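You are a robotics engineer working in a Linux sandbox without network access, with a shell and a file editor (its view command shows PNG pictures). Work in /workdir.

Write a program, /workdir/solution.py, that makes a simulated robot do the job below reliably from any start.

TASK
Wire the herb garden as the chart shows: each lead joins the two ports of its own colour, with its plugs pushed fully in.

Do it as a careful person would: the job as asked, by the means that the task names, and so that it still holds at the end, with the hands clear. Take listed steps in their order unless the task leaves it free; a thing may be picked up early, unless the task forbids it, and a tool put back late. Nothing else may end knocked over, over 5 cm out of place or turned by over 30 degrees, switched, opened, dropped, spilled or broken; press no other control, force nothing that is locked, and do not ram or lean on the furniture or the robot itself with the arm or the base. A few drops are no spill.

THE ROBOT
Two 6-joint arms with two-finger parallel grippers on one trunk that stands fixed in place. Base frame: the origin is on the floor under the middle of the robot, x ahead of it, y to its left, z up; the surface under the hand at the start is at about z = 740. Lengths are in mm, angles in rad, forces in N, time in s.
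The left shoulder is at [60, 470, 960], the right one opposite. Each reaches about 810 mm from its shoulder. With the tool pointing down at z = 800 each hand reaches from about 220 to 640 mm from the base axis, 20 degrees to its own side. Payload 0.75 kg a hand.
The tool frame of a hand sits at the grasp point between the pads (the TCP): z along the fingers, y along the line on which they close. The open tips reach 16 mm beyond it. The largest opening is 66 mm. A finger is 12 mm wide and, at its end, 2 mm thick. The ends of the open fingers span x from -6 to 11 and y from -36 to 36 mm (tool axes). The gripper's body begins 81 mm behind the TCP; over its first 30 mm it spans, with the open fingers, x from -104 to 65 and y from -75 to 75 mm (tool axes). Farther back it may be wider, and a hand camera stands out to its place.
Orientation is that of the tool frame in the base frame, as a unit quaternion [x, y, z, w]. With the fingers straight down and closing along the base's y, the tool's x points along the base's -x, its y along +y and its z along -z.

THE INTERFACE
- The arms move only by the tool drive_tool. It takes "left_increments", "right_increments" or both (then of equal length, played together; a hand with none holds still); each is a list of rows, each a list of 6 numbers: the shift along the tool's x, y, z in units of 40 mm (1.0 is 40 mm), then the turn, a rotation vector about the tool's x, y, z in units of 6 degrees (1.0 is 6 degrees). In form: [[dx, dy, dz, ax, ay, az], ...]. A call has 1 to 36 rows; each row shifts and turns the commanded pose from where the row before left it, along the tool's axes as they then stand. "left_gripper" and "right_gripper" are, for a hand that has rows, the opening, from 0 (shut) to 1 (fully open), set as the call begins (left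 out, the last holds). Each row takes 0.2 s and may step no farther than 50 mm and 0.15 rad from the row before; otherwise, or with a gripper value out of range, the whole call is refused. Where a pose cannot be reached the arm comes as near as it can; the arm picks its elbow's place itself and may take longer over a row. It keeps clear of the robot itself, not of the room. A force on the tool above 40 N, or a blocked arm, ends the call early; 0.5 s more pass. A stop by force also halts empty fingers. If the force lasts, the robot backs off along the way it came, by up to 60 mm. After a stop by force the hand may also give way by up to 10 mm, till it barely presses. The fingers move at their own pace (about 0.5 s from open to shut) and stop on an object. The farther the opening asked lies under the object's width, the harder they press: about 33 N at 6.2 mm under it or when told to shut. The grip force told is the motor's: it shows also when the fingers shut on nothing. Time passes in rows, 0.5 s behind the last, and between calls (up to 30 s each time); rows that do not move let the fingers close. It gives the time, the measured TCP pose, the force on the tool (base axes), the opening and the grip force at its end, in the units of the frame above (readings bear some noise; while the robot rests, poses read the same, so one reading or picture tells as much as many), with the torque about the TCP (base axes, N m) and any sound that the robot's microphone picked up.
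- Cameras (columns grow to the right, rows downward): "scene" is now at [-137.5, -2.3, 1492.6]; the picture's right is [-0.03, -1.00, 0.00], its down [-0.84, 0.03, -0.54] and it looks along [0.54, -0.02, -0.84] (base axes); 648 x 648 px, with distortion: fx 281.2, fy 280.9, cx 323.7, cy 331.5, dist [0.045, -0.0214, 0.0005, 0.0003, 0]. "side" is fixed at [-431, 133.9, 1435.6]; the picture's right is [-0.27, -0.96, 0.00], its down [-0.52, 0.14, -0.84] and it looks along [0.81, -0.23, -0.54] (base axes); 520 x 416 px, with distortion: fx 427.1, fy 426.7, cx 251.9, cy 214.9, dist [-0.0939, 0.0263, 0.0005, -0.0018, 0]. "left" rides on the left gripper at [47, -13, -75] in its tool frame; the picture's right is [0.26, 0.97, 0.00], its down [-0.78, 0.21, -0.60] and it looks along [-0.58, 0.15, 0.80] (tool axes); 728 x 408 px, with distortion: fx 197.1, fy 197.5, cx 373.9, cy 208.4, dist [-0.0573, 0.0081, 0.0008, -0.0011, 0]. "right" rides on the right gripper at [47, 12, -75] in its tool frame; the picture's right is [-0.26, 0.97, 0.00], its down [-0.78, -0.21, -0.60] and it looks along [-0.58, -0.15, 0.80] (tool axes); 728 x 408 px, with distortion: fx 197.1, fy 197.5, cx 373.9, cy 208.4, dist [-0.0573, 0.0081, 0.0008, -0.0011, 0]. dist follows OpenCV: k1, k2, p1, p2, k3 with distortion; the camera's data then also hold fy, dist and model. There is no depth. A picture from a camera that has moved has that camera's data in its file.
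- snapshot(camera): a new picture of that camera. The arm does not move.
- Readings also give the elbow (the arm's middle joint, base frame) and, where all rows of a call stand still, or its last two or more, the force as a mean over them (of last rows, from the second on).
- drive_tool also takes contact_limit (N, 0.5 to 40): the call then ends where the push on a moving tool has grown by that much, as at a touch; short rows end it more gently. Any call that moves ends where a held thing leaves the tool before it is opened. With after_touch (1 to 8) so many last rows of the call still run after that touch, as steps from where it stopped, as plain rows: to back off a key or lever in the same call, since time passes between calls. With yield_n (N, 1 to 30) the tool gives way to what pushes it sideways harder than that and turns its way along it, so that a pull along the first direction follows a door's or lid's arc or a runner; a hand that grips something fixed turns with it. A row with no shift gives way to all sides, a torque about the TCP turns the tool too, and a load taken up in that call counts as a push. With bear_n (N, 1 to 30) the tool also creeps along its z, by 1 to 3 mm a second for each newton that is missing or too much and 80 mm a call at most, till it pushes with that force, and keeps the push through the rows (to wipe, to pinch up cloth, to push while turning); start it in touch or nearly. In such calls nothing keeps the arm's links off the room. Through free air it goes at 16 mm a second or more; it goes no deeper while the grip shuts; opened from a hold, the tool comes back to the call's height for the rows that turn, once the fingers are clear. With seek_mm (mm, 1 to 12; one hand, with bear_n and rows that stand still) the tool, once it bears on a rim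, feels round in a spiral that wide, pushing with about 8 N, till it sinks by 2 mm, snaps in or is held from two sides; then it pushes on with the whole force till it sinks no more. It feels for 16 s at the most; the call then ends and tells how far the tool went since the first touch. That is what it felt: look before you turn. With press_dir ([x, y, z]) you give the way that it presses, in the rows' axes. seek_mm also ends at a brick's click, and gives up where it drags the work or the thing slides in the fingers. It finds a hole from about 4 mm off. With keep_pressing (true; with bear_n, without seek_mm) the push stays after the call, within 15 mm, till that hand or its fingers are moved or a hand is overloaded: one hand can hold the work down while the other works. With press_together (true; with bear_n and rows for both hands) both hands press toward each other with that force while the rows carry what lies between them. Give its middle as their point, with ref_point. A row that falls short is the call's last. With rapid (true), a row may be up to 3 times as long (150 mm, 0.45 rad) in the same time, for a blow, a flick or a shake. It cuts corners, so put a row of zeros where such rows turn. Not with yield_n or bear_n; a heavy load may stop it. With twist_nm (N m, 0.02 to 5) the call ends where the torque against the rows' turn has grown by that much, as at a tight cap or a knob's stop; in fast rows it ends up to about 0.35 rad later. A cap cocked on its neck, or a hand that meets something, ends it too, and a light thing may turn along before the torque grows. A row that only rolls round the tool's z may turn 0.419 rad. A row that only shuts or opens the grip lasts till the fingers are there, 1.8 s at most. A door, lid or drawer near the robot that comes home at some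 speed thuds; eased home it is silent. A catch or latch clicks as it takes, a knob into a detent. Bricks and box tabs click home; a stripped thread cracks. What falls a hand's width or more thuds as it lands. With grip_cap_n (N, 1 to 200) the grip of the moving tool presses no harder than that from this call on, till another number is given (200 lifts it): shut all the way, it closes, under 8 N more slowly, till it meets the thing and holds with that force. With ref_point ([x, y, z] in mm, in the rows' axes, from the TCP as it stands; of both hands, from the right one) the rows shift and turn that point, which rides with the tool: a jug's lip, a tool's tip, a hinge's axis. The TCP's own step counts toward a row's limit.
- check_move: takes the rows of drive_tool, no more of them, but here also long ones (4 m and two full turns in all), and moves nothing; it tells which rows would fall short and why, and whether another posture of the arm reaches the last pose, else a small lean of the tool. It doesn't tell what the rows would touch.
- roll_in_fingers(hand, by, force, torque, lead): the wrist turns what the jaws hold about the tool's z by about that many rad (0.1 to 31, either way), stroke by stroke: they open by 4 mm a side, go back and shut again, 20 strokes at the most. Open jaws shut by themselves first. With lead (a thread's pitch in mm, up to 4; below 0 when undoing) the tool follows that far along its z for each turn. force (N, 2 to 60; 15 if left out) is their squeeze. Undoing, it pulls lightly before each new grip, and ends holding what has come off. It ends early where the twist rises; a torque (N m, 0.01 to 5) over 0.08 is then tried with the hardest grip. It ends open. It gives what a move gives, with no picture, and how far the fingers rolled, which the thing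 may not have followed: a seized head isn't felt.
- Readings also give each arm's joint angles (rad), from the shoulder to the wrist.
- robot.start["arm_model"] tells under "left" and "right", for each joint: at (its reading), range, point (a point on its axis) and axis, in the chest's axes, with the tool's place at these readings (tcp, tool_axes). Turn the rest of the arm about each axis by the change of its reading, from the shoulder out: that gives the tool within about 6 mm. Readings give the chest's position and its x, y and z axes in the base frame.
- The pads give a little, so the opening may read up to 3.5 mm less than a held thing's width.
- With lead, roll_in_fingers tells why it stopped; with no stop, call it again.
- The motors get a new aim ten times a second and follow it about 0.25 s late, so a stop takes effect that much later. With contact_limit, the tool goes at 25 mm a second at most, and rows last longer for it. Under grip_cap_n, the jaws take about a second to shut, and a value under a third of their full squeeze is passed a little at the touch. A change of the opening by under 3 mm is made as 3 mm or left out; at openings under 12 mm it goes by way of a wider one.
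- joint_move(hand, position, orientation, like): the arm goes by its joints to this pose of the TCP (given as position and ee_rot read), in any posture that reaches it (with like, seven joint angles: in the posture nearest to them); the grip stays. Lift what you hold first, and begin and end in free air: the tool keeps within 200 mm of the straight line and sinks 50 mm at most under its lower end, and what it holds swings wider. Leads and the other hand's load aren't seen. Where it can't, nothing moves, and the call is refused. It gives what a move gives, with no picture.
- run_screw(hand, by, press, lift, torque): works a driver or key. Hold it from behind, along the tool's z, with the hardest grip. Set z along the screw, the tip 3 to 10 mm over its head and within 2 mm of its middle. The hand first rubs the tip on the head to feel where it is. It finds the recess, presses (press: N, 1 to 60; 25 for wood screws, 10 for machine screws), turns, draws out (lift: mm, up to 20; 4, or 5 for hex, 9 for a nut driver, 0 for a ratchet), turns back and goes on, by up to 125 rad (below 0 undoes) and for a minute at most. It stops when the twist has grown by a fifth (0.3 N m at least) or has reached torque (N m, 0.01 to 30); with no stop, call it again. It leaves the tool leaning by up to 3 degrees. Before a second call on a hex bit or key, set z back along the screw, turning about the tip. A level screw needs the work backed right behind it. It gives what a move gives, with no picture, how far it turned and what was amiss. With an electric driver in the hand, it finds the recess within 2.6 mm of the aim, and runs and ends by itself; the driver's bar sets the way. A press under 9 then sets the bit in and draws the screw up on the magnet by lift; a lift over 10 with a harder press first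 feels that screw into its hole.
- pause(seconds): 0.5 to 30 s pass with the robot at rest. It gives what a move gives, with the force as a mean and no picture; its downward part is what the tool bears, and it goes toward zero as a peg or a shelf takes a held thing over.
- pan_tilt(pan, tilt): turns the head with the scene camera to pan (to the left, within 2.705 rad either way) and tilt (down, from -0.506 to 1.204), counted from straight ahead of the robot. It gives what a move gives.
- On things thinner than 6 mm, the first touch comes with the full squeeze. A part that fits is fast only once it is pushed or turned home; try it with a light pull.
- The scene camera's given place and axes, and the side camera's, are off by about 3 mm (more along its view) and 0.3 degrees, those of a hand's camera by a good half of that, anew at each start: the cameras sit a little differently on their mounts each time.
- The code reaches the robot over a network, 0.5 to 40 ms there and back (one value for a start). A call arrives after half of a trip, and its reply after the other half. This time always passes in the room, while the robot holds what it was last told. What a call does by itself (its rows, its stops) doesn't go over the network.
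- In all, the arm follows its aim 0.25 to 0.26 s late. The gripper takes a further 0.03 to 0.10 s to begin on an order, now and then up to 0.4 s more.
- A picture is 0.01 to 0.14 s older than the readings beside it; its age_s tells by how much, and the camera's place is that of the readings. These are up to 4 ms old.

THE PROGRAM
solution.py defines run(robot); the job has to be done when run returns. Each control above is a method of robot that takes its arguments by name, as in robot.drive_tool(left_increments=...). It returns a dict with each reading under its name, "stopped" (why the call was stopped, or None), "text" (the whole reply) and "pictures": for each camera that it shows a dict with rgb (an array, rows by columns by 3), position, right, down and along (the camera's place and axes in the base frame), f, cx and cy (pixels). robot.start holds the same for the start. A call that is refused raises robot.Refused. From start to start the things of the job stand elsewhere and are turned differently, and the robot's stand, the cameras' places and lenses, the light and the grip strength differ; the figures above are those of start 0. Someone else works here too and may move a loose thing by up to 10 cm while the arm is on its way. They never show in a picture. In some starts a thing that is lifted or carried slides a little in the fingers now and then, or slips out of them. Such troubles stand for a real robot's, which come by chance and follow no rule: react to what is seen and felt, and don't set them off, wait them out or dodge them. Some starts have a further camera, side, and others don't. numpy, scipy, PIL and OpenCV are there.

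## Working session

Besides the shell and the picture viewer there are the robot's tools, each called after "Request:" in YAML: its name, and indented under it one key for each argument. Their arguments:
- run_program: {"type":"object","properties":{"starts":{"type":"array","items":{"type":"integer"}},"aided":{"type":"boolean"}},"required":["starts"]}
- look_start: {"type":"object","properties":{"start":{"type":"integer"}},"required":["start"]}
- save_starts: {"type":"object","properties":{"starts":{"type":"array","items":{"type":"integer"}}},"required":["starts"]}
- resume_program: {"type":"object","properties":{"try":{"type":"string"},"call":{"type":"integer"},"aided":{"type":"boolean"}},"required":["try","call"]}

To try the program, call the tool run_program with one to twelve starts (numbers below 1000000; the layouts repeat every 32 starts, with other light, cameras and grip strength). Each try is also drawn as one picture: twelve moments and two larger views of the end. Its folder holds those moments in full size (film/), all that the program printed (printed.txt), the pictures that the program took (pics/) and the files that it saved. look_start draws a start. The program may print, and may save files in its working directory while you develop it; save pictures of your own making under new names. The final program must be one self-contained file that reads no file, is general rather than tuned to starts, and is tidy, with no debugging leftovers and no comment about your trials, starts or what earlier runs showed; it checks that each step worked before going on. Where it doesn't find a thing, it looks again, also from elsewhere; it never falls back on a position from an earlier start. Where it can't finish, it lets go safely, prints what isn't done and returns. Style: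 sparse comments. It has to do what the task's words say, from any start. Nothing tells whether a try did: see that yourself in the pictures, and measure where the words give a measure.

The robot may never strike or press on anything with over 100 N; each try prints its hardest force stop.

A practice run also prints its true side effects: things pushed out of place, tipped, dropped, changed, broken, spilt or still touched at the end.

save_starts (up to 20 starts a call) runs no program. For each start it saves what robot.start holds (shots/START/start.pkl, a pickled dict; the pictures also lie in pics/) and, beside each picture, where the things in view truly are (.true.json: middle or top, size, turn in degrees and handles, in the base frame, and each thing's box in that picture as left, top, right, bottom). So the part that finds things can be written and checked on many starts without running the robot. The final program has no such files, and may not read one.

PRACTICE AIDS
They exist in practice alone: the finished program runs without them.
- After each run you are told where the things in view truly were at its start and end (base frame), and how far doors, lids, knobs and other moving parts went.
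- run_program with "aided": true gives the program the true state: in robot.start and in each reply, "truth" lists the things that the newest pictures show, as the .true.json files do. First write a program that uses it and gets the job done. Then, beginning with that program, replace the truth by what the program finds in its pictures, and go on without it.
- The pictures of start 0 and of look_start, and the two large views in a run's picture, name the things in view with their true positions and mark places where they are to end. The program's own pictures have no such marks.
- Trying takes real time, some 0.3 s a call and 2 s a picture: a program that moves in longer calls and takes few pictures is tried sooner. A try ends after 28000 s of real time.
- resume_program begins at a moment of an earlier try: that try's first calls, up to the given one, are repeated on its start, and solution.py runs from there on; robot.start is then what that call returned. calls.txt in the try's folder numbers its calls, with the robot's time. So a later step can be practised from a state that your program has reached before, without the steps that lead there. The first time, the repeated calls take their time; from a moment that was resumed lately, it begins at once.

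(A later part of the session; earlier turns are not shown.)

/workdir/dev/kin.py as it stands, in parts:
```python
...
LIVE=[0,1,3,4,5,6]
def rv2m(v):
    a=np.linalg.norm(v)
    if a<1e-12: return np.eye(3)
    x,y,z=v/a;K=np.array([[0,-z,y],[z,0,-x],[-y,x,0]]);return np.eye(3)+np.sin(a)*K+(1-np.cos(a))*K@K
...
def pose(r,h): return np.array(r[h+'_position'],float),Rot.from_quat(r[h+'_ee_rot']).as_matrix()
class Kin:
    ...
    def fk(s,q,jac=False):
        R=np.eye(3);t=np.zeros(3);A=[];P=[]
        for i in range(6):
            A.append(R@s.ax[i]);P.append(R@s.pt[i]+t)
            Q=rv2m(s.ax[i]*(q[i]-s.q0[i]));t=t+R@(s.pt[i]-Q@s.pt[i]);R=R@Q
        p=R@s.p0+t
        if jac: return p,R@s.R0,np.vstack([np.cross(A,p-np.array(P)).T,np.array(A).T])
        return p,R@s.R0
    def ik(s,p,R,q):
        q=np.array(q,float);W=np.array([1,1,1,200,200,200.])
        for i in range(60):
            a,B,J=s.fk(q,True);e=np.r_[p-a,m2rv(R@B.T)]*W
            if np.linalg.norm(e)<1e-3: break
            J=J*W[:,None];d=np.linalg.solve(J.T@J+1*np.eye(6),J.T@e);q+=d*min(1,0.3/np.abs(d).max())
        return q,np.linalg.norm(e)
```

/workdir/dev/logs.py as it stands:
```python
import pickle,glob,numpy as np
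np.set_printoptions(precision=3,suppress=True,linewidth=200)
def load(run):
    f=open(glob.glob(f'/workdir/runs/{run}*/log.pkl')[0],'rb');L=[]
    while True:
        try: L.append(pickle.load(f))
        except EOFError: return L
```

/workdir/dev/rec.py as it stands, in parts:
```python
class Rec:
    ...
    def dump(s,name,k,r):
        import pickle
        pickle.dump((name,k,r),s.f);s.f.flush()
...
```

```bash
cd /workdir/dev; cat > vis.py <<'E'
import numpy as np, cv2
from scipy import ndimage as ndi
from kin import *
HUES={'red':0.,'orange':25.,'yellow':51.,'green':130.,'blue':220.}
class Cam:
    def __init__(s,pic):
        s.img=np.asarray(pic['rgb'],np.float32)
        s.f=np.array([pic['f'],pic.get('fy',pic['f'])],float);s.c=np.array([pic['cx'],pic['cy']],float)
        s.k=np.array(pic.get('dist',np.zeros(5)),float)
        s.p=np.array(pic['position'],float)
        s.R=Rot.from_matrix(np.array([pic['right'],pic['down'],pic['along']],float).T).as_matrix()
    def pix(s,P):
        z=np.maximum(P[...,2],1e-3);x,y=P[...,0]/z,P[...,1]/z;r2=x*x+y*y;k1,k2,p1,p2,k3=s.k
        g=1+r2*(k1+r2*(k2+r2*k3))
        uv=np.stack([x*g+2*p1*x*y+p2*(r2+2*x*x),y*g+p1*(r2+2*y*y)+2*p2*x*y],-1)*s.f+s.c
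        uv[r2>7]=-1e4
        return uv
    def project(s,P): return s.pix((np.asarray(P,float)-s.p)@s.R)
    def rays(s,uv):
        K=np.array([[s.f[0],0,s.c[0]],[0,s.f[1],s.c[1]],[0,0,1]])
        n=cv2.undistortPointsIter(np.asarray(uv,float).reshape(-1,1,2),K,s.k,None,None,(3,40,1e-7)).reshape(-1,2)
        return np.c_[n,np.ones(len(n))]@s.R.T
    def sample(s,uv,img=None):
        m=uv.astype(np.float32).reshape(-1,uv.shape[-2],2)
        img=s.img if img is None else img
        return cv2.remap(img,m[...,0],m[...,1],cv2.INTER_LINEAR).reshape(uv.shape[:-1]+img.shape[2:])
def chroma(rgb):
    r,g,b=rgb[...,0],rgb[...,1],rgb[...,2]
    return (r-(g+b)/2)+1j*(g-b)*0.866
def hue_score(c,name):
    d=np.degrees(np.angle(c*np.exp(-1j*np.radians(HUES[name]))))
    w={'red':14,'orange':11,'yellow':13,'green':40,'blue':35}[name]
    return np.abs(c)*np.exp(-0.5*(d/w)**2)
def scene_ports(cam,Z=777):
    ys=np.arange(-800,520,1.5);xs=np.arange(400,700,2.);dz=np.arange(-18,18.1,1.5)
    rr=np.hypot(*np.meshgrid(dz,dz));ring=(abs(rr-10.4)<2).astype(np.float32);out=((rr>15.5)&(rr<19)).astype(np.float32);mid=(rr<4).astype(np.float32)
    C=np.zeros((len(xs),len(ys)),complex);S=C.copy()
    for i,x in enumerate(xs):
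        P=np.stack(np.broadcast_arrays(x,ys[None],Z+dz[:,None]),-1)
        im=cam.sample(cam.project(P))
        a,b,m=[cv2.filter2D(im,-1,k/k.sum())[len(dz)//2] for k in(ring,out,mid)]
        C[i]=(chroma(a)-0.7*chroma(b)-0.3*chroma(m))/(a.mean(-1)+60);S[i]=chroma(b)/(b.mean(-1)+30)
    sc={n:hue_score(C,n)*np.exp(-(np.abs(S)/0.2)**4) for n in HUES}
    best=None
    for i in range(2,len(xs)-2):
        tot=0;found={}
        for n,m in sc.items():
            band=m[i-2:i+3]*np.array([.9,.97,1,.97,.9])[:,None];v=band.max(0);found[n]=[]
            for k in range(2):
                j=v.argmax();tot+=np.sqrt(v[j]);found[n].append((xs[i-2+band[:,j].argmax()],ys[j],v[j]));v[abs(ys-ys[j])<60]=0
        if best is None or tot>best[0]: best=(tot,found)
    return best[1]
E
cat > a2.py <<'E'
from vis import *;import pickle
for s in range(32):
    st=pickle.load(open(f'../shots/{s}/start.pkl','rb'))
    f=scene_ports(Cam(st['pictures']['scene']))
    y0=min(p[1] for p in f['orange'])
    print(s,'x',np.median([p[0] for n in f for p in f[n]]),'fan y',y0,' '.join(n[0]+':'+','.join('%d/%d(%.0f)'%(p[0],p[1]-y0,p[2]*100) for p in sorted(f[n],key=lambda p:-p[1])) for n in f))
E
time python3 a2.py
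```

```text
0 x 452.0 fan y -531.5 r:452/732(11),452/423(4) o:452/340(4),454/0(9) y:454/597(7),452/466(4) g:452/297(3),452/192(9) b:452/568(4),452/100(11)
1 x 562.0 fan y -90.5 r:564/84(2),562/0(2) o:564/127(1),562/0(1) y:562/126(2),562/-268(2) g:562/-42(2),562/-148(6) b:564/42(3),562/-240(10)
2 x 518.0 fan y -438.5 r:518/744(8),518/430(8) o:518/345(5),522/0(2) y:518/474(6),516/114(2) g:518/303(4),520/193(8) b:518/387(6),518/103(14)
3 x 564.0 fan y -143.0 r:566/394(3),564/84(5) o:566/69(1),564/0(4) y:564/127(5),564/-268(2) g:564/-42(2),564/-148(7) b:564/42(5),564/-240(13)
4 x 516.0 fan y -362.0 r:516/669(5),516/357(6) o:516/271(4),516/0(2) y:516/399(6),514/3(2) g:516/229(3),516/121(8) b:514/315(4),516/30(12)
5 x 520.0 fan y -432.5 r:518/739(16),518/427(7) o:520/342(7),522/0(13) y:520/603(10),520/471(8) g:520/300(4),520/192(11) b:520/385(7),520/102(15)
6 x 510.0 fan y -482.0 r:514/736(5),510/426(6) o:508/342(5),510/0(2) y:512/598(3),510/469(6) g:510/298(3),510/192(9) b:510/384(5),508/102(14)
7 x 516.0 fan y -545.0 r:516/738(11),514/427(8) o:516/343(6),518/0(5) y:518/601(5),514/471(7) g:516/301(4),516/193(9) b:514/385(7),516/102(15)
8 x 506.0 fan y -90.5 r:506/393(4),506/84(5) o:506/126(2),506/0(3) y:506/127(4),506/-267(2) g:506/-42(2),506/-148(7) b:506/42(4),506/-238(11)
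9 x 564.0 fan y -381.5 r:568/739(9),564/426(6) o:564/342(5),562/0(10) y:568/603(7),564/469(6) g:562/298(3),562/192(6) b:564/384(5),562/100(12)
10 x 466.0 fan y -540.5 r:468/742(5),466/429(5) o:466/343(5),468/0(3) y:466/471(5),462/132(2) g:466/301(3),466/193(8) b:466/387(4),466/102(12)
11 x 512.0 fan y -435.5 r:514/739(11),512/427(8) o:512/342(7),514/0(8) y:514/603(8),512/469(8) g:512/300(5),512/192(9) b:512/385(7),512/102(15)
12 x 570.0 fan y -440.0 r:572/745(5),570/430(7) o:570/345(4),574/0(2) y:570/474(5),570/129(2) g:570/303(4),570/193(7) b:570/388(6),570/102(14)
13 x 512.0 fan y -336.5 r:512/646(4),512/334(6) o:512/250(6),516/0(2) y:514/510(2),512/378(6) g:512/208(4),512/102(9) b:512/292(7),512/10(13)
14 x 514.0 fan y -429.5 r:514/739(19),514/426(8) o:514/342(7),514/0(19) y:514/601(15),514/469(9) g:514/298(5),514/192(10) b:514/384(7),514/100(13)
15 x 562.0 fan y -483.5 r:564/738(12),562/427(8) o:562/342(7),564/0(7) y:566/601(7),562/469(9) g:562/300(5),562/192(11) b:562/384(7),562/102(18)
16 x 508.0 fan y -431.0 r:510/736(4),508/424(8) o:508/340(6),510/0(2) y:508/468(7),506/112(4) g:508/298(5),508/192(11) b:508/382(9),508/100(19)
17 x 512.0 fan y -357.5 r:512/663(5),512/351(6) o:512/265(5),508/0(2) y:512/393(6),512/-4(3) g:514/222(4),514/115(9) b:512/307(6),514/24(13)
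18 x 506.0 fan y -309.5 r:506/297(4),506/213(2) o:506/213(2),506/0(1) y:506/339(3),508/-57(2) g:506/171(2),506/63(5) b:506/255(5),506/-27(13)
19 x 520.0 fan y -434.0 r:520/741(13),520/429(6) o:520/343(6),520/0(12) y:520/604(9),520/471(6) g:518/301(2),520/193(8) b:518/574(5),520/102(11)
20 x 560.0 fan y -411.5 r:562/664(4),560/354(4) o:560/270(3),564/0(2) y:560/396(4),556/0(2) g:560/228(2),560/120(6) b:562/499(4),560/30(9)
21 x 560.0 fan y -482.0 r:562/735(5),560/424(7) o:560/340(5),564/0(3) y:558/597(7),560/466(7) g:560/297(4),562/190(8) b:560/382(6),560/100(12)
22 x 564.0 fan y -308.0 r:568/666(4),564/354(5) o:564/268(3),564/0(2) y:564/396(4),560/55(2) g:564/226(3),564/118(7) b:564/310(6),562/28(12)
23 x 516.0 fan y -434.0 r:518/742(8),516/429(9) o:516/343(6),518/0(5) y:520/604(3),516/472(7) g:516/301(6),516/193(10) b:516/387(9),516/102(18)
24 x 512.0 fan y -437.0 r:514/738(9),512/426(6) o:512/469(2),512/0(5) y:514/603(4),512/469(4) g:512/298(3),512/192(7) b:512/384(5),512/102(11)
25 x 514.0 fan y -432.5 r:518/735(5),514/424(5) o:514/340(3),516/0(2) y:518/598(2),514/466(5) g:514/298(2),514/192(6) b:514/382(4),514/100(9)
26 x 560.0 fan y -432.5 r:564/733(7),562/423(8) o:560/339(6),562/0(4) y:562/595(7),560/466(7) g:560/297(4),560/190(10) b:560/381(7),560/100(14)
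27 x 472.0 fan y -197.0 r:472/87(5),472/1(2) o:472/70(1),472/0(4) y:472/129(2),474/-273(2) g:472/-42(2),472/-151(6) b:472/45(5),472/-243(12)
28 x 462.0 fan y -533.0 r:466/735(7),462/423(5) o:462/339(5),462/0(4) y:466/598(4),462/466(6) g:462/297(3),462/190(8) b:462/381(5),460/99(11)
29 x 560.0 fan y -386.0 r:560/739(4),560/427(8) o:560/343(7),564/0(4) y:562/601(3),560/471(8) g:560/300(5),560/193(9) b:560/385(9),560/102(14)
30 x 564.0 fan y -464.0 r:562/357(4),564/273(2) o:562/271(2),568/0(1) y:562/399(2),568/19(2) g:562/229(2),564/123(5) b:564/315(5),564/33(13)
31 x 508.0 fan y -305.0 r:508/604(3),506/295(4) o:508/211(4),506/0(2) y:506/337(4),510/-37(3) g:508/169(3),508/64(7) b:508/253(6),508/-27(13)
real	1m29.047s
user	1m28.592s
sys	0m0.404s
```

```bash
cd /workdir/dev; cat >> vis.py <<'E'
RING=10.4
def find_ring(cam,c,name,reach=25):
    s=0.75;g=np.arange(-reach-20,reach+20.1,s)
    P=c+np.stack(np.broadcast_arrays(0.,g[None],g[:,None]),-1)
    im=cam.sample(cam.project(P));m=hue_score(chroma(im)/(im.mean(-1)+40),name).astype(np.float32)
    m=np.minimum(m,0.25)
    k=np.arange(-18,18.1,s);rr=np.hypot(*np.meshgrid(k,k));best=(0,None,1)
    for sc in(.85,.92,1,1.08,1.17):
        a=(abs(rr-RING*sc)<1.4*sc)*1.;b=((abs(rr-15*sc)<1.5)|(rr<7*sc))*1.
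        v=cv2.filter2D(m,-1,(a/a.sum()-b/b.sum()).astype(np.float32));v[np.hypot(*np.meshgrid(g,g))>reach]=0
        i=np.unravel_index(v.argmax(),v.shape)
        if v[i]>best[0]: best=(v[i],cam.p+(P[i]-cam.p)/sc)
    return best[:2]
def ring_points(cam,c,name,n=72):
    a=np.arange(n)*2*np.pi/n;d=np.stack([0*a,np.cos(a),np.sin(a)],1);r=np.arange(5.6,15.3,0.2)
    im=cam.sample(cam.project(c+d[:,None]*r[:,None]))
    bg=(im[:,:4].mean(1)+im[:,-4:].mean(1))/2;fg=im[:,abs(r-RING)<0.9].mean(1)
    u=fg-bg;w=((im-bg[:,None])*u[:,None]).sum(-1)/((u*u).sum(-1)[:,None]+1e-6)
    ok=(hue_score(chroma(fg)/(fg.mean(-1)+40),name)>0.1)&(np.abs(w[:,:4].mean(1))<0.15)&(np.abs(w[:,[0,1,2,3,-4,-3,-2,-1]]).max(1)<0.3)
    w=np.clip(w-0.25,0,0.5);mid=(w*r).sum(1)/(w.sum(1)+1e-9);wd=w.sum(1)*0.4
    ok&=(wd>2.2)&(wd<5)
    return cam.project(c+d*mid[:,None])[ok],wd[ok]
def fit_ring(cam,c,name):
    from scipy.optimize import least_squares
    for it in range(3):
        uv,wd=ring_points(cam,c,name)
        if len(uv)<24: return None
        d=cam.rays(uv)
        def res(c): return np.linalg.norm(cam.p+d*((c[0]-cam.p[0])/d[:,:1])-c,axis=1)-RING
        o=least_squares(res,c,loss='soft_l1',f_scale=0.15);c=o.x
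    return c,uv,np.sqrt(np.mean(o.fun**2)),wd.mean()
E
cat > a3.py <<'E'
from logs import *;from vis import *
from scipy.optimize import least_squares
L=load('005');st=L[0][2]
names=['green','orange','blue','red','yellow','yellow','green','blue','orange','red']
PY=-531.5+np.array([300,342,384,426,468,601,192,101,0,738.])
out=[]
for i,(n,k,r) in enumerate(L):
    if n=='drive_tool': last=r
    if n=='snapshot' and k['camera']!='scene':
        h=k['camera'];cam=Cam(r['pictures'][h]);obs=[]
        for j,nm in enumerate(names):
            c=np.array([462,PY[j],777.]);uv=cam.project(c[None])[0]
            if not(0<uv[0]<728 and 0<uv[1]<408) or np.linalg.norm(c-cam.p)>330: continue
            v,c1=find_ring(cam,c,nm)
            if v<0.06: continue
            f=fit_ring(cam,c1,nm)
            if f and f[2]<0.35: obs.append((j,f))
        out.append((i,h,cam,last,obs))
        if i<50 or i>180: print(i,h,' '.join('%d:%s n%d e%.2f w%.1f'%(j,(f[0]-[462,PY[j],777]).round(1),len(f[1]),f[2],f[3]) for j,f in obs))
pickle.dump(out,open('obs005.pkl','wb'))
E
python3 a3.py
```

```text
10 right 0:[-4.  -6.8  1.1] n72 e0.06 w3.5 1:[-4.4 -5.7  0.5] n72 e0.06 w3.6 3:[-5.2 -4.2 -0.7] n61 e0.04 w3.5 4:[-5.3 -3.5 -1.5] n72 e0.04 w3.6
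13 right 0:[-1.8 -9.5  3.2] n72 e0.05 w3.5 1:[-2.  -8.7  2.5] n64 e0.06 w3.5 2:[-2.2 -8.   1.6] n72 e0.06 w3.3 3:[-1.9 -7.3  0.6] n72 e0.06 w3.5 4:[-1.6 -6.2 -0.5] n72 e0.06 w3.8 6:[ -1.3 -10.1   5.3] n72 e0.08 w3.5
16 right 0:[-4.9 -7.1  1.1] n72 e0.06 w3.5 1:[-5.3 -6.2  0.5] n64 e0.04 w3.5 2:[-5.6 -5.6 -0.2] n40 e0.03 w3.5 3:[-5.6 -4.9 -1. ] n72 e0.03 w3.5 4:[-5.9 -4.4 -1.7] n72 e0.04 w3.7
19 right 0:[-4.8 -7.   1.5] n72 e0.08 w3.5 1:[-4.3 -6.5  0.4] n72 e0.06 w3.6 2:[-5.7 -5.5  0.1] n68 e0.04 w3.4
22 right 0:[-3.5 -8.   0.3] n40 e0.07 w3.5 1:[-3.1 -7.3 -1.1] n44 e0.05 w3.7 2:[-4.  -6.5 -1.5] n72 e0.06 w3.5 3:[-4.7 -6.  -2.1] n72 e0.05 w3.5 4:[-2.9 -3.9 -4.5] n49 e0.07 w3.9 6:[-2.7 -8.3  2.5] n72 e0.07 w3.6
25 right 1:[-4.5 -7.5  0.7] n72 e0.05 w3.5 2:[-4.9 -6.9 -0.1] n72 e0.05 w3.4 3:[-5.  -6.1 -1.1] n62 e0.06 w3.5 6:[-3.  -9.2  3.5] n72 e0.07 w3.5 7:[ -1.5 -11.9   4.9] n72 e0.09 w3.9
28 right 1:[-4.8 -9.6  1.5] n63 e0.06 w3.7 2:[-5.2 -8.6  0.8] n72 e0.08 w3.4 3:[-5.5 -7.8  0.1] n72 e0.06 w3.5 4:[-5.2 -7.  -1.2] n31 e0.04 w3.7 5:[-7.1 -7.3 -2.7] n67 e0.07 w3.8
31 right 1:[-6.2 -6.9 -0.1] n72 e0.06 w3.5 2:[-6.4 -6.2 -1. ] n72 e0.07 w3.6 3:[-7.  -5.5 -1.7] n72 e0.08 w3.6 4:[-7.1 -4.6 -2.8] n34 e0.10 w3.8 5:[-9.6 -5.8 -4.3] n72 e0.23 w3.9 6:[ -2.3 -10.1   1.1] n38 e0.11 w3.7 7:[-2.8 -9.6  3.8] n48 e0.09 w3.9
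34 right 0:[-4.2 -9.8  3.6] n72 e0.09 w3.6 1:[-2.7 -9.9  2.2] n72 e0.07 w3.6 2:[-3.7 -8.5  1.8] n72 e0.06 w3.4 3:[-4.5 -7.5  1.3] n72 e0.05 w3.4
37 right 0:[-4.7 -8.4  1.6] n72 e0.07 w3.4 1:[-5.4 -7.6  1. ] n72 e0.06 w3.5 2:[-6.  -7.   0.3] n72 e0.06 w3.4 3:[-6.5 -6.5 -0.4] n54 e0.04 w3.5 7:[ -1.9 -11.3   4.9] n72 e0.13 w4.0
40 right 0:[-6.1 -6.7  0.6] n72 e0.07 w3.4 1:[-6.3 -6.  -0.3] n72 e0.05 w3.6 2:[-7.  -5.3 -1. ] n72 e0.06 w3.4 6:[-4.5 -7.3  2.5] n60 e0.08 w3.6
43 right 0:[-3.9 -8.4  2. ] n72 e0.09 w3.6 1:[-3.6 -7.9  0.9] n72 e0.09 w3.6 2:[-5.  -6.3  0.7] n72 e0.09 w3.4 3:[-5.  -5.6 -0.2] n72 e0.06 w3.5 5:[-6.4 -5.2 -3.1] n72 e0.05 w3.7
46 right 1:[-3.7 -7.9  0.8] n38 e0.06 w3.5 2:[-4.4 -6.8  0.3] n72 e0.06 w3.4 3:[-5.1 -6.1 -0.3] n72 e0.05 w3.4 4:[-5.1 -5.3 -1.3] n72 e0.06 w3.7 5:[-6.7 -5.7 -3.3] n72 e0.10 w3.7 6:[-2.8 -9.7  3.9] n72 e0.10 w3.6
49 right 1:[-5.9 -7.4 -0.2] n72 e0.06 w3.6 2:[-6.2 -6.6 -1.1] n72 e0.05 w3.5 3:[-6.9 -6.  -1.5] n44 e0.06 w3.5 5:[-8.4 -5.9 -4.8] n72 e0.07 w3.8
184 left 0:[  8.3 -10.8   0. ] n69 e0.16 w3.8 2:[ 6.8 -6.6  0.3] n44 e0.09 w3.7 3:[ 2.7 -4.5  3.4] n72 e0.13 w3.7 4:[ 3.1 -3.   2.5] n62 e0.14 w4.2
187 left 0:[ -3.9 -16.2   9.7] n72 e0.16 w3.5 1:[ -2.9 -15.6   9.1] n72 e0.11 w3.5 2:[ -2.6 -14.5   8.7] n72 e0.10 w3.2 3:[ -1.8 -13.5   8.2] n72 e0.09 w3.3 4:[ -0.  -12.2   7.1] n72 e0.09 w3.6 5:[ 1.1 -9.7  6.3] n72 e0.15 w4.3
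190 left 0:[ -2.4 -17.2   5.8] n72 e0.14 w3.8 1:[ -1.3 -16.5   5.2] n72 e0.16 w3.9 2:[ -0.9 -15.2   5.1] n70 e0.14 w3.6 3:[ -1.4 -13.6   5.6] n72 e0.08 w3.7 4:[  0.8 -12.6   4.3] n72 e0.07 w4.1 5:[  1.7 -10.1   4.4] n72 e0.11 w4.7
193 left 0:[  1.  -15.7   4.1] n72 e0.14 w3.8 1:[  1.4 -14.5   3.8] n72 e0.18 w3.8 2:[  0.  -12.2   4.8] n72 e0.11 w3.5 3:[  0.8 -11.1   4.2] n72 e0.10 w3.6 4:[ 1.4 -9.6  3.7] n72 e0.08 w4.0 5:[ 0.6 -7.4  4.3] n72 e0.14 w4.4
196 left 1:[ -9.  -15.7   2.3] n58 e0.12 w4.2 2:[-10.5 -13.1   3.6] n72 e0.10 w3.7 3:[ -8.3 -13.1   2.9] n72 e0.16 w3.7 4:[ -7.  -12.3   2.7] n72 e0.06 w3.9 5:[ -5.2 -11.    3.6] n72 e0.09 w4.0
199 left 0:[ -8.8 -15.    2.1] n57 e0.13 w4.1 1:[ -8.1 -14.2   2.2] n70 e0.15 w4.0 2:[ -7.6 -13.1   2.4] n72 e0.11 w3.5 3:[ -6.8 -12.2   2.4] n72 e0.09 w3.5 4:[ -5.7 -11.1   2. ] n72 e0.08 w3.7
202 left 0:[  1.2 -12.    2.9] n58 e0.11 w4.1 1:[  2.  -11.1   2.1] n71 e0.12 w4.1 2:[ 2.5 -9.8  1.9] n71 e0.08 w3.8 3:[ 0.9 -8.   3.1] n72 e0.09 w3.8 4:[ 2.  -6.5  2.1] n63 e0.09 w4.2 5:[ 0.4 -4.4  3.4] n69 e0.15 w4.6
205 left 0:[ -0.7 -12.8   4.2] n72 e0.13 w3.9 1:[ -1.4 -11.    4.4] n72 e0.13 w3.8 2:[-1.7 -9.6  4.4] n72 e0.08 w3.4 3:[-1.5 -8.3  4.2] n72 e0.08 w3.5 4:[-2.  -7.   4.3] n72 e0.08 w3.8 5:[-2.6 -5.1  4.4] n57 e0.12 w4.0
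208 left 0:[ -5.7 -15.8   7. ] n59 e0.08 w3.7 1:[ -3.9 -15.7   6. ] n72 e0.09 w3.7 2:[ -4.2 -14.1   6.3] n72 e0.08 w3.4 3:[ -3.7 -12.9   6. ] n72 e0.09 w3.4 4:[ -2.8 -11.7   5.5] n72 e0.08 w3.7 5:[ -1.6 -10.    5. ] n72 e0.11 w4.1
211 left 0:[ -5.4 -15.6   6.7] n72 e0.10 w3.7 1:[ -4.6 -14.7   6.4] n72 e0.06 w3.7 2:[ -4.4 -13.6   6.2] n72 e0.08 w3.4 3:[ -3.8 -12.5   5.8] n72 e0.08 w3.4 4:[ -2.1 -11.    4.7] n72 e0.09 w3.8 5:[-1.4 -9.2  4.6] n72 e0.12 w4.2 6:[ -6.3 -16.6   7.5] n72 e0.16 w4.4
214 left 0:[  1.4 -14.4   5.8] n72 e0.16 w3.7 1:[  1.5 -13.2   5.7] n70 e0.12 w3.7 2:[ -2.  -10.3   8.3] n43 e0.06 w3.4 3:[  1.3 -10.5   5.8] n72 e0.09 w3.5 4:[ 1.5 -9.1  5.5] n72 e0.05 w4.0 5:[ 1.5 -7.1  5.6] n66 e0.11 w4.6
217 left 1:[ 2.  -9.3  6.9] n72 e0.15 w3.9 2:[ 1.1 -8.   7.2] n72 e0.12 w3.6 3:[ 1.7 -6.7  6.6] n72 e0.09 w3.8 4:[ 1.4 -5.3  6.2] n61 e0.09 w4.2 5:[-1.4 -4.1  7.2] n63 e0.14 w4.7
220 left 0:[ 3.4 -9.5  2.4] n66 e0.09 w4.1 1:[ 0.9 -6.9  3.7] n72 e0.15 w4.0 2:[ 0.4 -5.6  3.7] n72 e0.11 w3.7 3:[-0.1 -4.3  3.7] n72 e0.15 w3.7 4:[-1.9 -3.   4.4] n72 e0.08 w4.0 5:[-4.9 -2.4  5.6] n72 e0.17 w4.3
223 left 2:[  1.2 -13.2   6.4] n38 e0.05 w3.7 3:[  0.9 -11.8   6.6] n72 e0.06 w3.7 4:[  2.4 -10.8   5.8] n72 e0.06 w4.2 5:[ 3.4 -7.9  5.7] n61 e0.16 w4.5
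```

```bash
cd /workdir/dev; cat > a4.py <<'E'
from logs import *;from vis import *
from scipy.optimize import least_squares
L=load('005');st=L[0][2];K={h:Kin(st,h) for h in('left','right')}
O=pickle.load(open('obs005.pkl','rb'))
PY=-531.5+np.array([300,342,384,426,468,601,192,101,0,738.])
for h in K:
    p,R=pose(st,h);c=Cam(st['pictures'][h]);print(h,R.T@(c.p-p),(R.T@c.R).T.round(4).tolist())
def fitpose(cam,obs,py=PY):
    D=[(j,cam.rays(f[1])) for j,f in obs]
    def res(x):
        R=rv2m(x[3:]/100);p=cam.p+x[:3];o=[]
        for j,d in D:
            d=d@R.T;c=np.array([458,py[j],777.]);t=(c[0]-p[0])/d[:,:1]
            o.append((np.linalg.norm(p+d*t-c,axis=1)-RING)*120/t[:,0])
        return np.concatenate(o)
    o=least_squares(res,np.zeros(6),loss='soft_l1',f_scale=0.1);return o.x,np.sqrt(np.mean(o.fun**2))
for i,h,cam,m,obs in O:
    obs=[o for o in obs if o[0]<5]
    if len(obs)<2: continue
    x,e=fitpose(cam,obs);p,R=pose(m,h);Q=rv2m(x[3:]/100)
    pt=cam.p+x[:3]+Q@(p-cam.p)
    q=np.array(m[h+'_joint angles'])[LIVE];qm=K[h].ik(p,R,q)[0];qt=K[h].ik(pt,Q@R,q)[0]
    print(i,h[0],len(obs),'%.2f'%e,'tcp',(pt-p).round(1),'rot',np.degrees(x[3:]/100).round(1),'q',(qm*1000).round(0),'dq',((qt-qm)*1000).round(0))
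E
python3 a4.py | sed 's/  */ /g' | awk 'NR<=16 || (NR>16 && NR<=58 && 1) || NR>58' | cut -c1-150
```

```text
left [ 47.579 -12.786 -75.58 ] [[0.2553, 0.9669, -0.0009], [-0.7766, 0.2045, -0.5959], [-0.576, 0.1528, 0.8031]]
right [ 47.469 10.751 -73.688] [[-0.2574, 0.9663, -0.0004], [-0.7771, -0.2072, -0.5942], [-0.5743, -0.1527, 0.8043]]
10 r 4 0.12 tcp [4.7 4.1 1.2] rot [ 1. 2.1 -0.1] q [ 987. 441. 2006. -1008. 676. 2272.] dq [-21. 2. -32. 81. -15. -87.]
13 r 5 0.09 tcp [3. 6.9 0.8] rot [ 1.1 2.4 -0.2] q [1031. 444. 1926. -978. 625. 1365.] dq [-16. 7. -39. 99. -12. -94.]
16 r 5 0.11 tcp [ 4.7 5.2 -0.2] rot [ 1.1 1.6 -0.2] q [ 932. 398. 2023. -953. 729. 1936.] dq [-16. 8. -33. 60. -11. -63.]
19 r 3 0.08 tcp [4.5 4.7 1.8] rot [ 1.1 1.8 -0.1] q [1015. 451. 1947. -777. 724. 1949.] dq [-20. 2. -29. 66. -7. -72.]
22 r 5 0.09 tcp [4.5 6.9 2.1] rot [ 1.1 1.9 -0.6] q [ 840. 294. 2092. -529. 331. 897.] dq [ -12. 14. -42. 139. 21. -122.]
25 r 3 0.08 tcp [4.1 7. 0.9] rot [ 1. 1.8 -0.5] q [ 903. 419. 1946. -619. 592. 1185.] dq [-12. 15. -43. 83. 13. -72.]
28 r 4 0.08 tcp [6.7 6.2 0.5] rot [ 1.1 1.8 -0.2] q [1042. 516. 1643. -552. 941. 1463.] dq [-20. 19. -47. 54. 7. -53.]
31 r 4 0.10 tcp [5.2 7.5 1.4] rot [ 0.8 1.5 -1. ] q [ 791. 414. 1908. -110. 623. 537.] dq [ -8. 22. -48. 47. 34. -26.]
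34 r 4 0.09 tcp [4.4 5.3 1.2] rot [1.3 1.8 0.3] q [1159. 570. 1658. -748. 1095. 1742.] dq [-18. 2. -27. 40. -14. -49.]
37 r 4 0.08 tcp [5. 8. 0.5] rot [ 1. 1.7 -0.7] q [ 887. 412. 1918. -415. 797. 893.] dq [-13. 21. -50. 58. 22. -50.]
40 r 3 0.09 tcp [5.6 6. 2. ] rot [ 1.2 1.8 -0.4] q [ 817. 388. 2020. -288. 527. 980.] dq [-18. 14. -42. 87. 26. -82.]
43 r 4 0.09 tcp [4.8 4.5 2. ] rot [ 1.2 1.6 -0.1] q [1085. 498. 1800. -715. 730. 1989.] dq [-19. 4. -28. 60. -7. -60.]
46 r 4 0.09 tcp [5.1 5.2 2.7] rot [ 1.2 2.2 -0.2] q [1014. 485. 1858. -693. 527. 1682.] dq [ -22. 6. -37. 114. 1. -109.]
49 r 3 0.09 tcp [5.8 6.5 0.7] rot [ 0.9 1.5 -0.7] q [ 853. 407. 1917. -478. 528. 1255.] dq [-12. 20. -46. 75. 20. -62.]
54 r 3 0.09 tcp [4.7 6.2 1. ] rot [ 1.1 2.3 -0.3] q [ 944. 472. 1897. -813. 594. 1572.] dq [ -18. 11. -44. 106. 3. -101.]
57 r 3 0.09 tcp [4.9 6.4 1. ] rot [ 1.1 2.3 -0.4] q [ 940. 472. 1896. -812. 593. 1569.] dq [ -18. 12. -47. 109. 5. -104.]
60 r 3 0.09 tcp [4.8 6.3 0.4] rot [ 0.9 2.2 -0.5] q [ 927. 474. 1895. -812. 594. 1568.] dq [-16. 15. -47. 102. 8. -94.]
63 r 3 0.09 tcp [4.8 6.6 0.2] rot [ 0.9 2. -0.6] q [ 920. 473. 1895. -812. 593. 1568.] dq [-14. 16. -48. 94. 10. -85.]
66 r 2 0.09 tcp [3.6 5.8 0.4] rot [1.3 1.6 0.1] q [ 909. 473. 1896. -812. 593. 1569.] dq [-14. 7. -29. 75. -11. -73.]
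69 r 2 0.09 tcp [3.6 5.6 0. ] rot [1.3 1.4 0.1] q [ 913. 474. 1895. -812. 593. 1568.] dq [-13. 8. -27. 65. -13. -63.]
72 r 3 0.09 tcp [4.8 6.8 0.2] rot [ 0.8 1.9 -0.7] q [ 923. 474. 1894. -811. 595. 1569.] dq [-12. 17. -49. 91. 12. -80.]
75 r 3 0.09 tcp [4.5 6.7 0.5] rot [ 0.9 2.2 -0.6] q [ 926. 495. 1892. -817. 598. 1574.] dq [-15. 15. -49. 104. 10. -97.]
78 r 3 0.09 tcp [4.4 6.4 0.5] rot [ 0.9 2.2 -0.6] q [ 926. 495. 1893. -814. 595. 1575.] dq [-15. 14. -48. 104. 10. -95.]
81 r 3 0.09 tcp [4.6 6.5 0.6] rot [ 0.9 2.3 -0.7] q [ 925. 495. 1891. -805. 595. 1562.] dq [ -16. 15. -50. 109. 13. -100.]
84 r 3 0.09 tcp [4.7 6.4 0.7] rot [ 1. 2.4 -0.5] q [ 925. 495. 1892. -805. 594. 1566.] dq [ -17. 14. -49. 110. 10. -103.]
87 r 3 0.09 tcp [4.8 6.4 0.6] rot [ 0.9 2.3 -0.6] q [ 926. 487. 1890. -807. 598. 1570.] dq [ -16. 15. -50. 108. 11. -100.]
90 r 3 0.09 tcp [4.7 6.6 0.4] rot [ 0.9 2.1 -0.6] q [ 926. 487. 1891. -814. 597. 1572.] dq [-15. 15. -48. 99. 9. -90.]
93 r 3 0.09 tcp [4.7 6.4 0.5] rot [ 0.9 2.2 -0.6] q [ 926. 486. 1891. -821. 596. 1581.] dq [-15. 15. -48. 103. 10. -95.]
96 r 3 0.09 tcp [4.6 7.2 0.8] rot [ 0.8 2.3 -0.9] q [ 926. 487. 1918. -818. 596. 1576.] dq [ -14. 16. -54. 112. 18. -100.]
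99 r 3 0.10 tcp [4.6 6.9 0.9] rot [ 0.8 2.4 -0.8] q [ 926. 487. 1915. -815. 596. 1572.] dq [ -15. 15. -53. 112. 17. -102.]
102 r 3 0.09 tcp [4.5 6.5 0.5] rot [ 1. 2.1 -0.5] q [ 926. 486. 1895. -811. 596. 1571.] dq [-15. 14. -46. 100. 8. -92.]
105 r 3 0.09 tcp [4.8 6.5 0.4] rot [ 1. 2.2 -0.5] q [ 925. 486. 1885. -811. 594. 1572.] dq [-16. 15. -48. 104. 9. -96.]
108 r 3 0.08 tcp [4.5 5.9 0.1] rot [ 1.1 1.8 -0.2] q [ 926. 486. 1868. -812. 596. 1567.] dq [-15. 12. -38. 86. -3. -81.]
111 r 3 0.08 tcp [4.6 5.9 0.2] rot [ 1.1 1.9 -0.2] q [ 925. 487. 1871. -812. 594. 1570.] dq [-16. 12. -40. 91. -2. -86.]
114 r 3 0.09 tcp [4.8 6.5 0.3] rot [ 1. 2.3 -0.6] q [ 926. 486. 1887. -820. 595. 1579.] dq [-16. 15. -49. 107. 9. -98.]
117 r 3 0.09 tcp [4.9 6. 0.7] rot [ 1. 2. -0.5] q [ 926. 486. 1888. -755. 596. 1570.] dq [-16. 13. -44. 96. 8. -89.]
120 r 3 0.09 tcp [4.8 6.5 0.5] rot [ 1. 2. -0.5] q [ 926. 486. 1888. -777. 595. 1569.] dq [-15. 15. -46. 96. 9. -89.]
123 r 3 0.09 tcp [4.7 6.6 0.5] rot [ 0.9 2.2 -0.7] q [ 926. 486. 1888. -814. 595. 1571.] dq [-15. 15. -49. 103. 11. -94.]
126 r 3 0.09 tcp [4.5 6.7 0.3] rot [ 0.9 2.2 -0.5] q [ 926. 485. 1889. -848. 595. 1575.] dq [-15. 15. -48. 102. 7. -94.]
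129 r 3 0.09 tcp [4.6 6.2 0.1] rot [ 1.1 2.3 -0.3] q [ 925. 486. 1889. -868. 594. 1568.] dq [ -17. 13. -44. 105. 0. -100.]
132 r 3 0.09 tcp [4.7 6.5 0.2] rot [ 0.9 2.1 -0.5] q [ 926. 486. 1890. -855. 594. 1575.] dq [-15. 15. -46. 98. 5. -91.]
135 r 3 0.09 tcp [4.9 6.5 0.2] rot [ 0.9 2.3 -0.7] q [ 926. 486. 1888. -811. 598. 1573.] dq [-16. 16. -51. 105. 11. -95.]
138 r 2 0.09 tcp [3.8 6. 0.2] rot [1.3 1.8 0. ] q [ 926. 487. 1890. -821. 650. 1581.] dq [-15. 9. -33. 77. -8. -77.]
141 r 2 0.09 tcp [3.6 6. 0.5] rot [1.3 1.7 0.1] q [ 926. 486. 1889. -812. 632. 1570.] dq [-14. 8. -32. 76. -9. -76.]
144 r 3 0.09 tcp [4.5 6.3 0.6] rot [ 1. 2.3 -0.5] q [ 926. 485. 1890. -808. 603. 1569.] dq [-16. 13. -47. 105. 8. -98.]
147 r 3 0.09 tcp [4.7 6.1 0.6] rot [ 1.1 2.3 -0.3] q [ 926. 486. 1891. -821. 568. 1577.] dq [ -18. 12. -45. 113. 3. -108.]
150 r 3 0.09 tcp [4.2 5.1 0.5] rot [1.4 2. 0.3] q [ 925. 486. 1891. -814. 539. 1570.] dq [ -20. 6. -29. 99. -16. -101.]
153 r 3 0.09 tcp [4.6 6. 0.7] rot [ 1.2 2.1 -0.2] q [ 925. 485. 1893. -815. 556. 1577.] dq [ -17. 11. -40. 106. -1. -101.]
156 r 3 0.09 tcp [4.7 6.5 0.4] rot [ 0.9 2.2 -0.6] q [ 926. 485. 1893. -815. 591. 1574.] dq [-15. 15. -48. 103. 10. -94.]
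159 r 3 0.09 tcp [5. 6.3 0.5] rot [ 0.9 2.3 -0.6] q [ 926. 486. 1892. -811. 594. 1630.] dq [-16. 15. -50. 107. 11. -99.]
162 r 3 0.09 tcp [4.7 6.6 0.5] rot [ 0.9 2.1 -0.6] q [ 927. 485. 1892. -822. 595. 1616.] dq [-15. 15. -48. 101. 10. -92.]
165 r 3 0.09 tcp [4.8 6.2 0.5] rot [ 0.9 2.2 -0.6] q [ 926. 485. 1892. -811. 595. 1576.] dq [-16. 14. -47. 102. 9. -94.]
168 r 3 0.09 tcp [4.6 6.8 0.5] rot [ 0.9 2.2 -0.7] q [ 926. 485. 1892. -822. 595. 1554.] dq [-14. 15. -50. 104. 11. -94.]
171 r 3 0.09 tcp [4.5 6.7 0.5] rot [ 1. 2.3 -0.5] q [ 926. 485. 1894. -816. 593. 1515.] dq [ -16. 14. -48. 107. 8. -100.]
174 r 3 0.08 tcp [4.8 6.5 0.5] rot [ 0.9 2.2 -0.6] q [ 927. 485. 1893. -815. 596. 1547.] dq [-16. 15. -49. 104. 9. -96.]
177 r 3 0.09 tcp [4.6 6.4 0.2] rot [ 0.9 2.2 -0.6] q [ 927. 486. 1892. -810. 597. 1567.] dq [-15. 15. -48. 101. 10. -93.]
184 l 4 0.09 tcp [ 7.2 7.1 -2. ] rot [-0.3 3.4 -1.1] q [1230. 1129. 266. -396. 1592. 1204.] dq [-34. -56. 103. 65. -45. -30.]
187 l 5 0.12 tcp [ 6.9 11. -5.3] rot [0.6 3.8 0.7] q [1286. 1040. 786. -993. 1258. 1508.] dq [-29. -24. 31. 66. -13. -38.]
190 l 5 0.10 tcp [ 7.7 9.9 -1.3] rot [0.3 3.4 0.7] q [1259. 663. 1305. -702. 874. 1559.] dq [-36. -14. 5. 86. -0. -69.]
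193 l 5 0.10 tcp [ 7.2 9.4 -3.8] rot [0.1 3.3 0.1] q [1234. 903. 832. -652. 1191. 1071.] dq [-33. -17. 24. 64. -11. -45.]
196 l 4 0.09 tcp [10.7 7.4 1.1] rot [0.3 2.6 1.6] q [1198. 601. 1511. -630. 370. 925.] dq [ -31. -5. -12. 132. 20. -107.]
199 l 5 0.09 tcp [12.4 9.1 -1.5] rot [0. 2.3 1. ] q [1197. 655. 1306. -664. 439. 941.] dq [-35. -6. 3. 106. -2. -86.]
202 l 5 0.09 tcp [ 9. 7.7 -0.7] rot [-0. 3.2 -0. ] q [1258. 844. 831. -392. 1079. 1057.] dq [-36. -9. 3. 75. 8. -54.]
205 l 5 0.09 tcp [10.1 8.4 -1.9] rot [ 0.2 3.6 -0.1] q [1280. 1081. 527. -590. 1078. 872.] dq [-36. -19. 20. 82. -3. -51.]
208 l 5 0.10 tcp [10.1 10.5 -2.3] rot [0.4 3.8 0.7] q [1286. 912. 985. -898. 902. 1270.] dq [-36. -19. 13. 92. -10. -67.]
211 l 5 0.09 tcp [10.6 10.6 -3.4] rot [0.4 3.2 0.6] q [1291. 909. 937. -883. 850. 1479.] dq [-34. -19. 21. 79. -13. -54.]
214 l 5 0.09 tcp [ 6.4 9.3 -3.1] rot [ 0.1 3.6 -0. ] q [1257. 917. 835. -625. 1250. 1332.] dq [-33. -21. 27. 67. -12. -47.]
217 l 4 0.07 tcp [9. 8.8 0.6] rot [-0. 4.6 -0.8] q [1320. 1161. 350. -503. 1432. 1106.] dq [-42. -53. 78. 86. -26. -45.]
220 l 5 0.08 tcp [ 9.9 6.3 -0.6] rot [-0. 3.6 -0.8] q [1285. 1168. 253. -424. 1343. 735.] dq [-38. 3. -23. 79. 21. -54.]
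223 l 3 0.08 tcp [2.7 3.8 0.2] rot [1.1 3.3 1.9] q [1284. 793. 1082. -565. 1201. 1124.] dq [-22. 19. -57. 65. 60. -42.]
```

```bash
cd /workdir/dev; cat > a5.py <<'E'
from logs import *;from kin import *
from scipy.optimize import least_squares
L=load('005');st=L[0][2];K={h:Kin(st,h) for h in('left','right')}
D=[]
for i,(n,k,r) in enumerate(L):
    if n=='cmd' and k['h']=='right' and i<180:
        h=k['h'];m=L[i-1][2]
        q=np.array(m[h+'_joint angles'])[LIVE];p,R,J=K[h].fk(q,True);pm,Rm=pose(m,h)
        J[:3]/=1000;w=np.r_[m.get(h+'_mean force',m[h+'_force']),m[h+'_wrist_torque']]
        D.append((r[2]-K[h].ik(pm,Rm,q)[0],J,w))
def model(x,d,J,mode):
    tau=-x[:6]*100*(d-x[6:12]/1000)
    if mode==0: return np.linalg.lstsq(J[:3].T,tau,rcond=None)[0]
    S=np.diag([1,1,1,x[12],x[12],x[12]])
    return (S@np.linalg.solve(S@J@J.T@S+x[13]**2*np.eye(6),S@J@tau))[:3]
for mode in(0,1):
    o=least_squares(lambda x:np.concatenate([model(x,d,J,mode)-w[:3] for d,J,w in D]),np.r_[3,2,3,.3,.3,.1,0,-10,0,10,-5,-5,0.2,0.02],loss='soft_l1')
    print(mode,o.x,np.sqrt(np.mean(o.fun**2)))
for i in range(225,len(L)):
    n,k,r=L[i]
    if n=='cmd':
        m=L[i-1][2];h=k['h'];q=np.array(m[h+'_joint angles'])[LIVE];print(i,h,((r[2]-q)*1000).round())
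E
python3 a5.py
```

```text
0 [    1.482     1.003     3.851     1.907     1.776 -2901.445     1.949    -3.531     2.116    15.791   -14.948   -36.243     0.2       0.02 ] 1.958109892726191
1 [ 0.862  1.307  1.76   0.157 -0.035 -0.184  1.065 -4.992  1.28   8.061 -4.813 -6.919  0.494 -0.   ] 1.786844029482864
225 left [  41.  239. -128.  -24.  128.  209.]
228 right [  0.   1.   1. -11.  -9.  12.]
230 right [  7.   2. -11. -16.   6.  18.]
233 right [-257.  108.  -25. -503. -148.  279.]
```

```bash
cd /workdir/dev; cat > a6.py <<'E'
from vis import *;import pickle,json
np.set_printoptions(precision=2,suppress=True,linewidth=200)
S={}
for s in range(32):
    st=pickle.load(open(f'../shots/{s}/start.pkl','rb'))
    cam=Cam(st['pictures']['scene'])
    T=json.load(open(f'../shots/{s}/pics/000_scene.true.json'))['things']
    ps=[t for t in T if 'plug' in t['name']];c=np.mean([t['centre'] for t in ps],0)
    g=np.stack(np.broadcast_arrays(np.linspace(-50,50,20)[:,None],np.linspace(-300,300,60)[None],-7.),-1)+c
    tab=np.median(cam.sample(cam.project(g)).reshape(-1,3),0);S.setdefault('table',[]).append(tab)
    for t in ps:
        g=np.stack(np.broadcast_arrays(np.linspace(-12,12,13)[:,None],np.linspace(-15,15,15)[None],0.),-1)+t['centre']
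        im=cam.sample(cam.project(g)).reshape(-1,3);n=t['name'].split()[0]
        sc=hue_score(chroma(im)/(im.mean(-1)+40),n);k=np.argsort(-sc)[:15]
        S.setdefault(n,[]).append(np.r_[im[k].mean(0),tab])
for n,v in S.items():
    v=np.array(v);c=chroma(v[:,:3]);pc=lambda a:np.percentile(a,[0,10,50,90,100])
    print(n,'rgb',np.median(v[:,:3],0),'hue',pc(np.degrees(np.angle(c))),'sat',pc(abs(c)/v[:,:3].max(1)),'val',pc(v[:,:3].max(1)))
    if n!='table':
        l=np.log((v[:,:3]+10)/(v[:,3:]+10));print('    rel r-g',pc(l[:,0]-l[:,1]),'g-b',pc(l[:,1]-l[:,2]),'g',pc(l[:,1]))
E
python3 a6.py
```

```text
table rgb [181.12 157.93 117.92] hue [33.28 35.85 40.67 46.18 48.55] sat [0.2  0.23 0.31 0.36 0.39] val [151.79 160.09 181.12 210.58 223.66]
red rgb [173.88  62.91  52.44] hue [1.43 3.03 4.3  5.71 7.33] sat [0.56 0.6  0.67 0.72 0.76] val [133.56 149.99 173.88 199.19 216.32]
    rel r-g [0.62 0.68 0.8  0.91 0.96] g-b [-0.2  -0.17 -0.14 -0.06 -0.01] g [-1.06 -1.   -0.88 -0.68 -0.6 ]
yellow rgb [208.77 181.    62.16] hue [44.42 46.4  49.88 52.01 55.83] sat [0.54 0.59 0.65 0.69 0.74] val [165.28 184.09 208.77 232.78 245.61]
    rel r-g [-0.04 -0.    0.02  0.04  0.06] g-b [0.54 0.6  0.69 0.81 0.97] g [-0.07  0.03  0.1   0.17  0.25]
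green rgb [ 79.42 139.62  75.16] hue [107.66 112.11 119.81 125.69 131.19] sat [0.37 0.4  0.44 0.48 0.51] val [ 87.52 115.63 139.62 174.8  199.12]
    rel r-g [-0.77 -0.69 -0.64 -0.57 -0.54] g-b [0.15 0.19 0.25 0.32 0.36] g [-0.33 -0.25 -0.14 -0.02  0.07]
blue rgb [ 74.   104.51 171.75] hue [-145.69 -140.27 -137.07 -134.83 -132.05] sat [0.39 0.43 0.5  0.54 0.61] val [125.01 141.57 171.75 204.75 225.85]
    rel r-g [-0.51 -0.46 -0.42 -0.36 -0.28] g-b [-0.86 -0.82 -0.76 -0.61 -0.47] g [-0.87 -0.53 -0.41 -0.27 -0.2 ]
orange rgb [197.93 118.08  52.96] hue [21.69 23.04 26.25 29.88 33.99] sat [0.49 0.56 0.64 0.69 0.71] val [159.66 175.09 197.93 223.42 233.44]
    rel r-g [0.22 0.28 0.38 0.47 0.51] g-b [0.26 0.3  0.42 0.55 0.63] g [-0.56 -0.44 -0.32 -0.18 -0.08]
```

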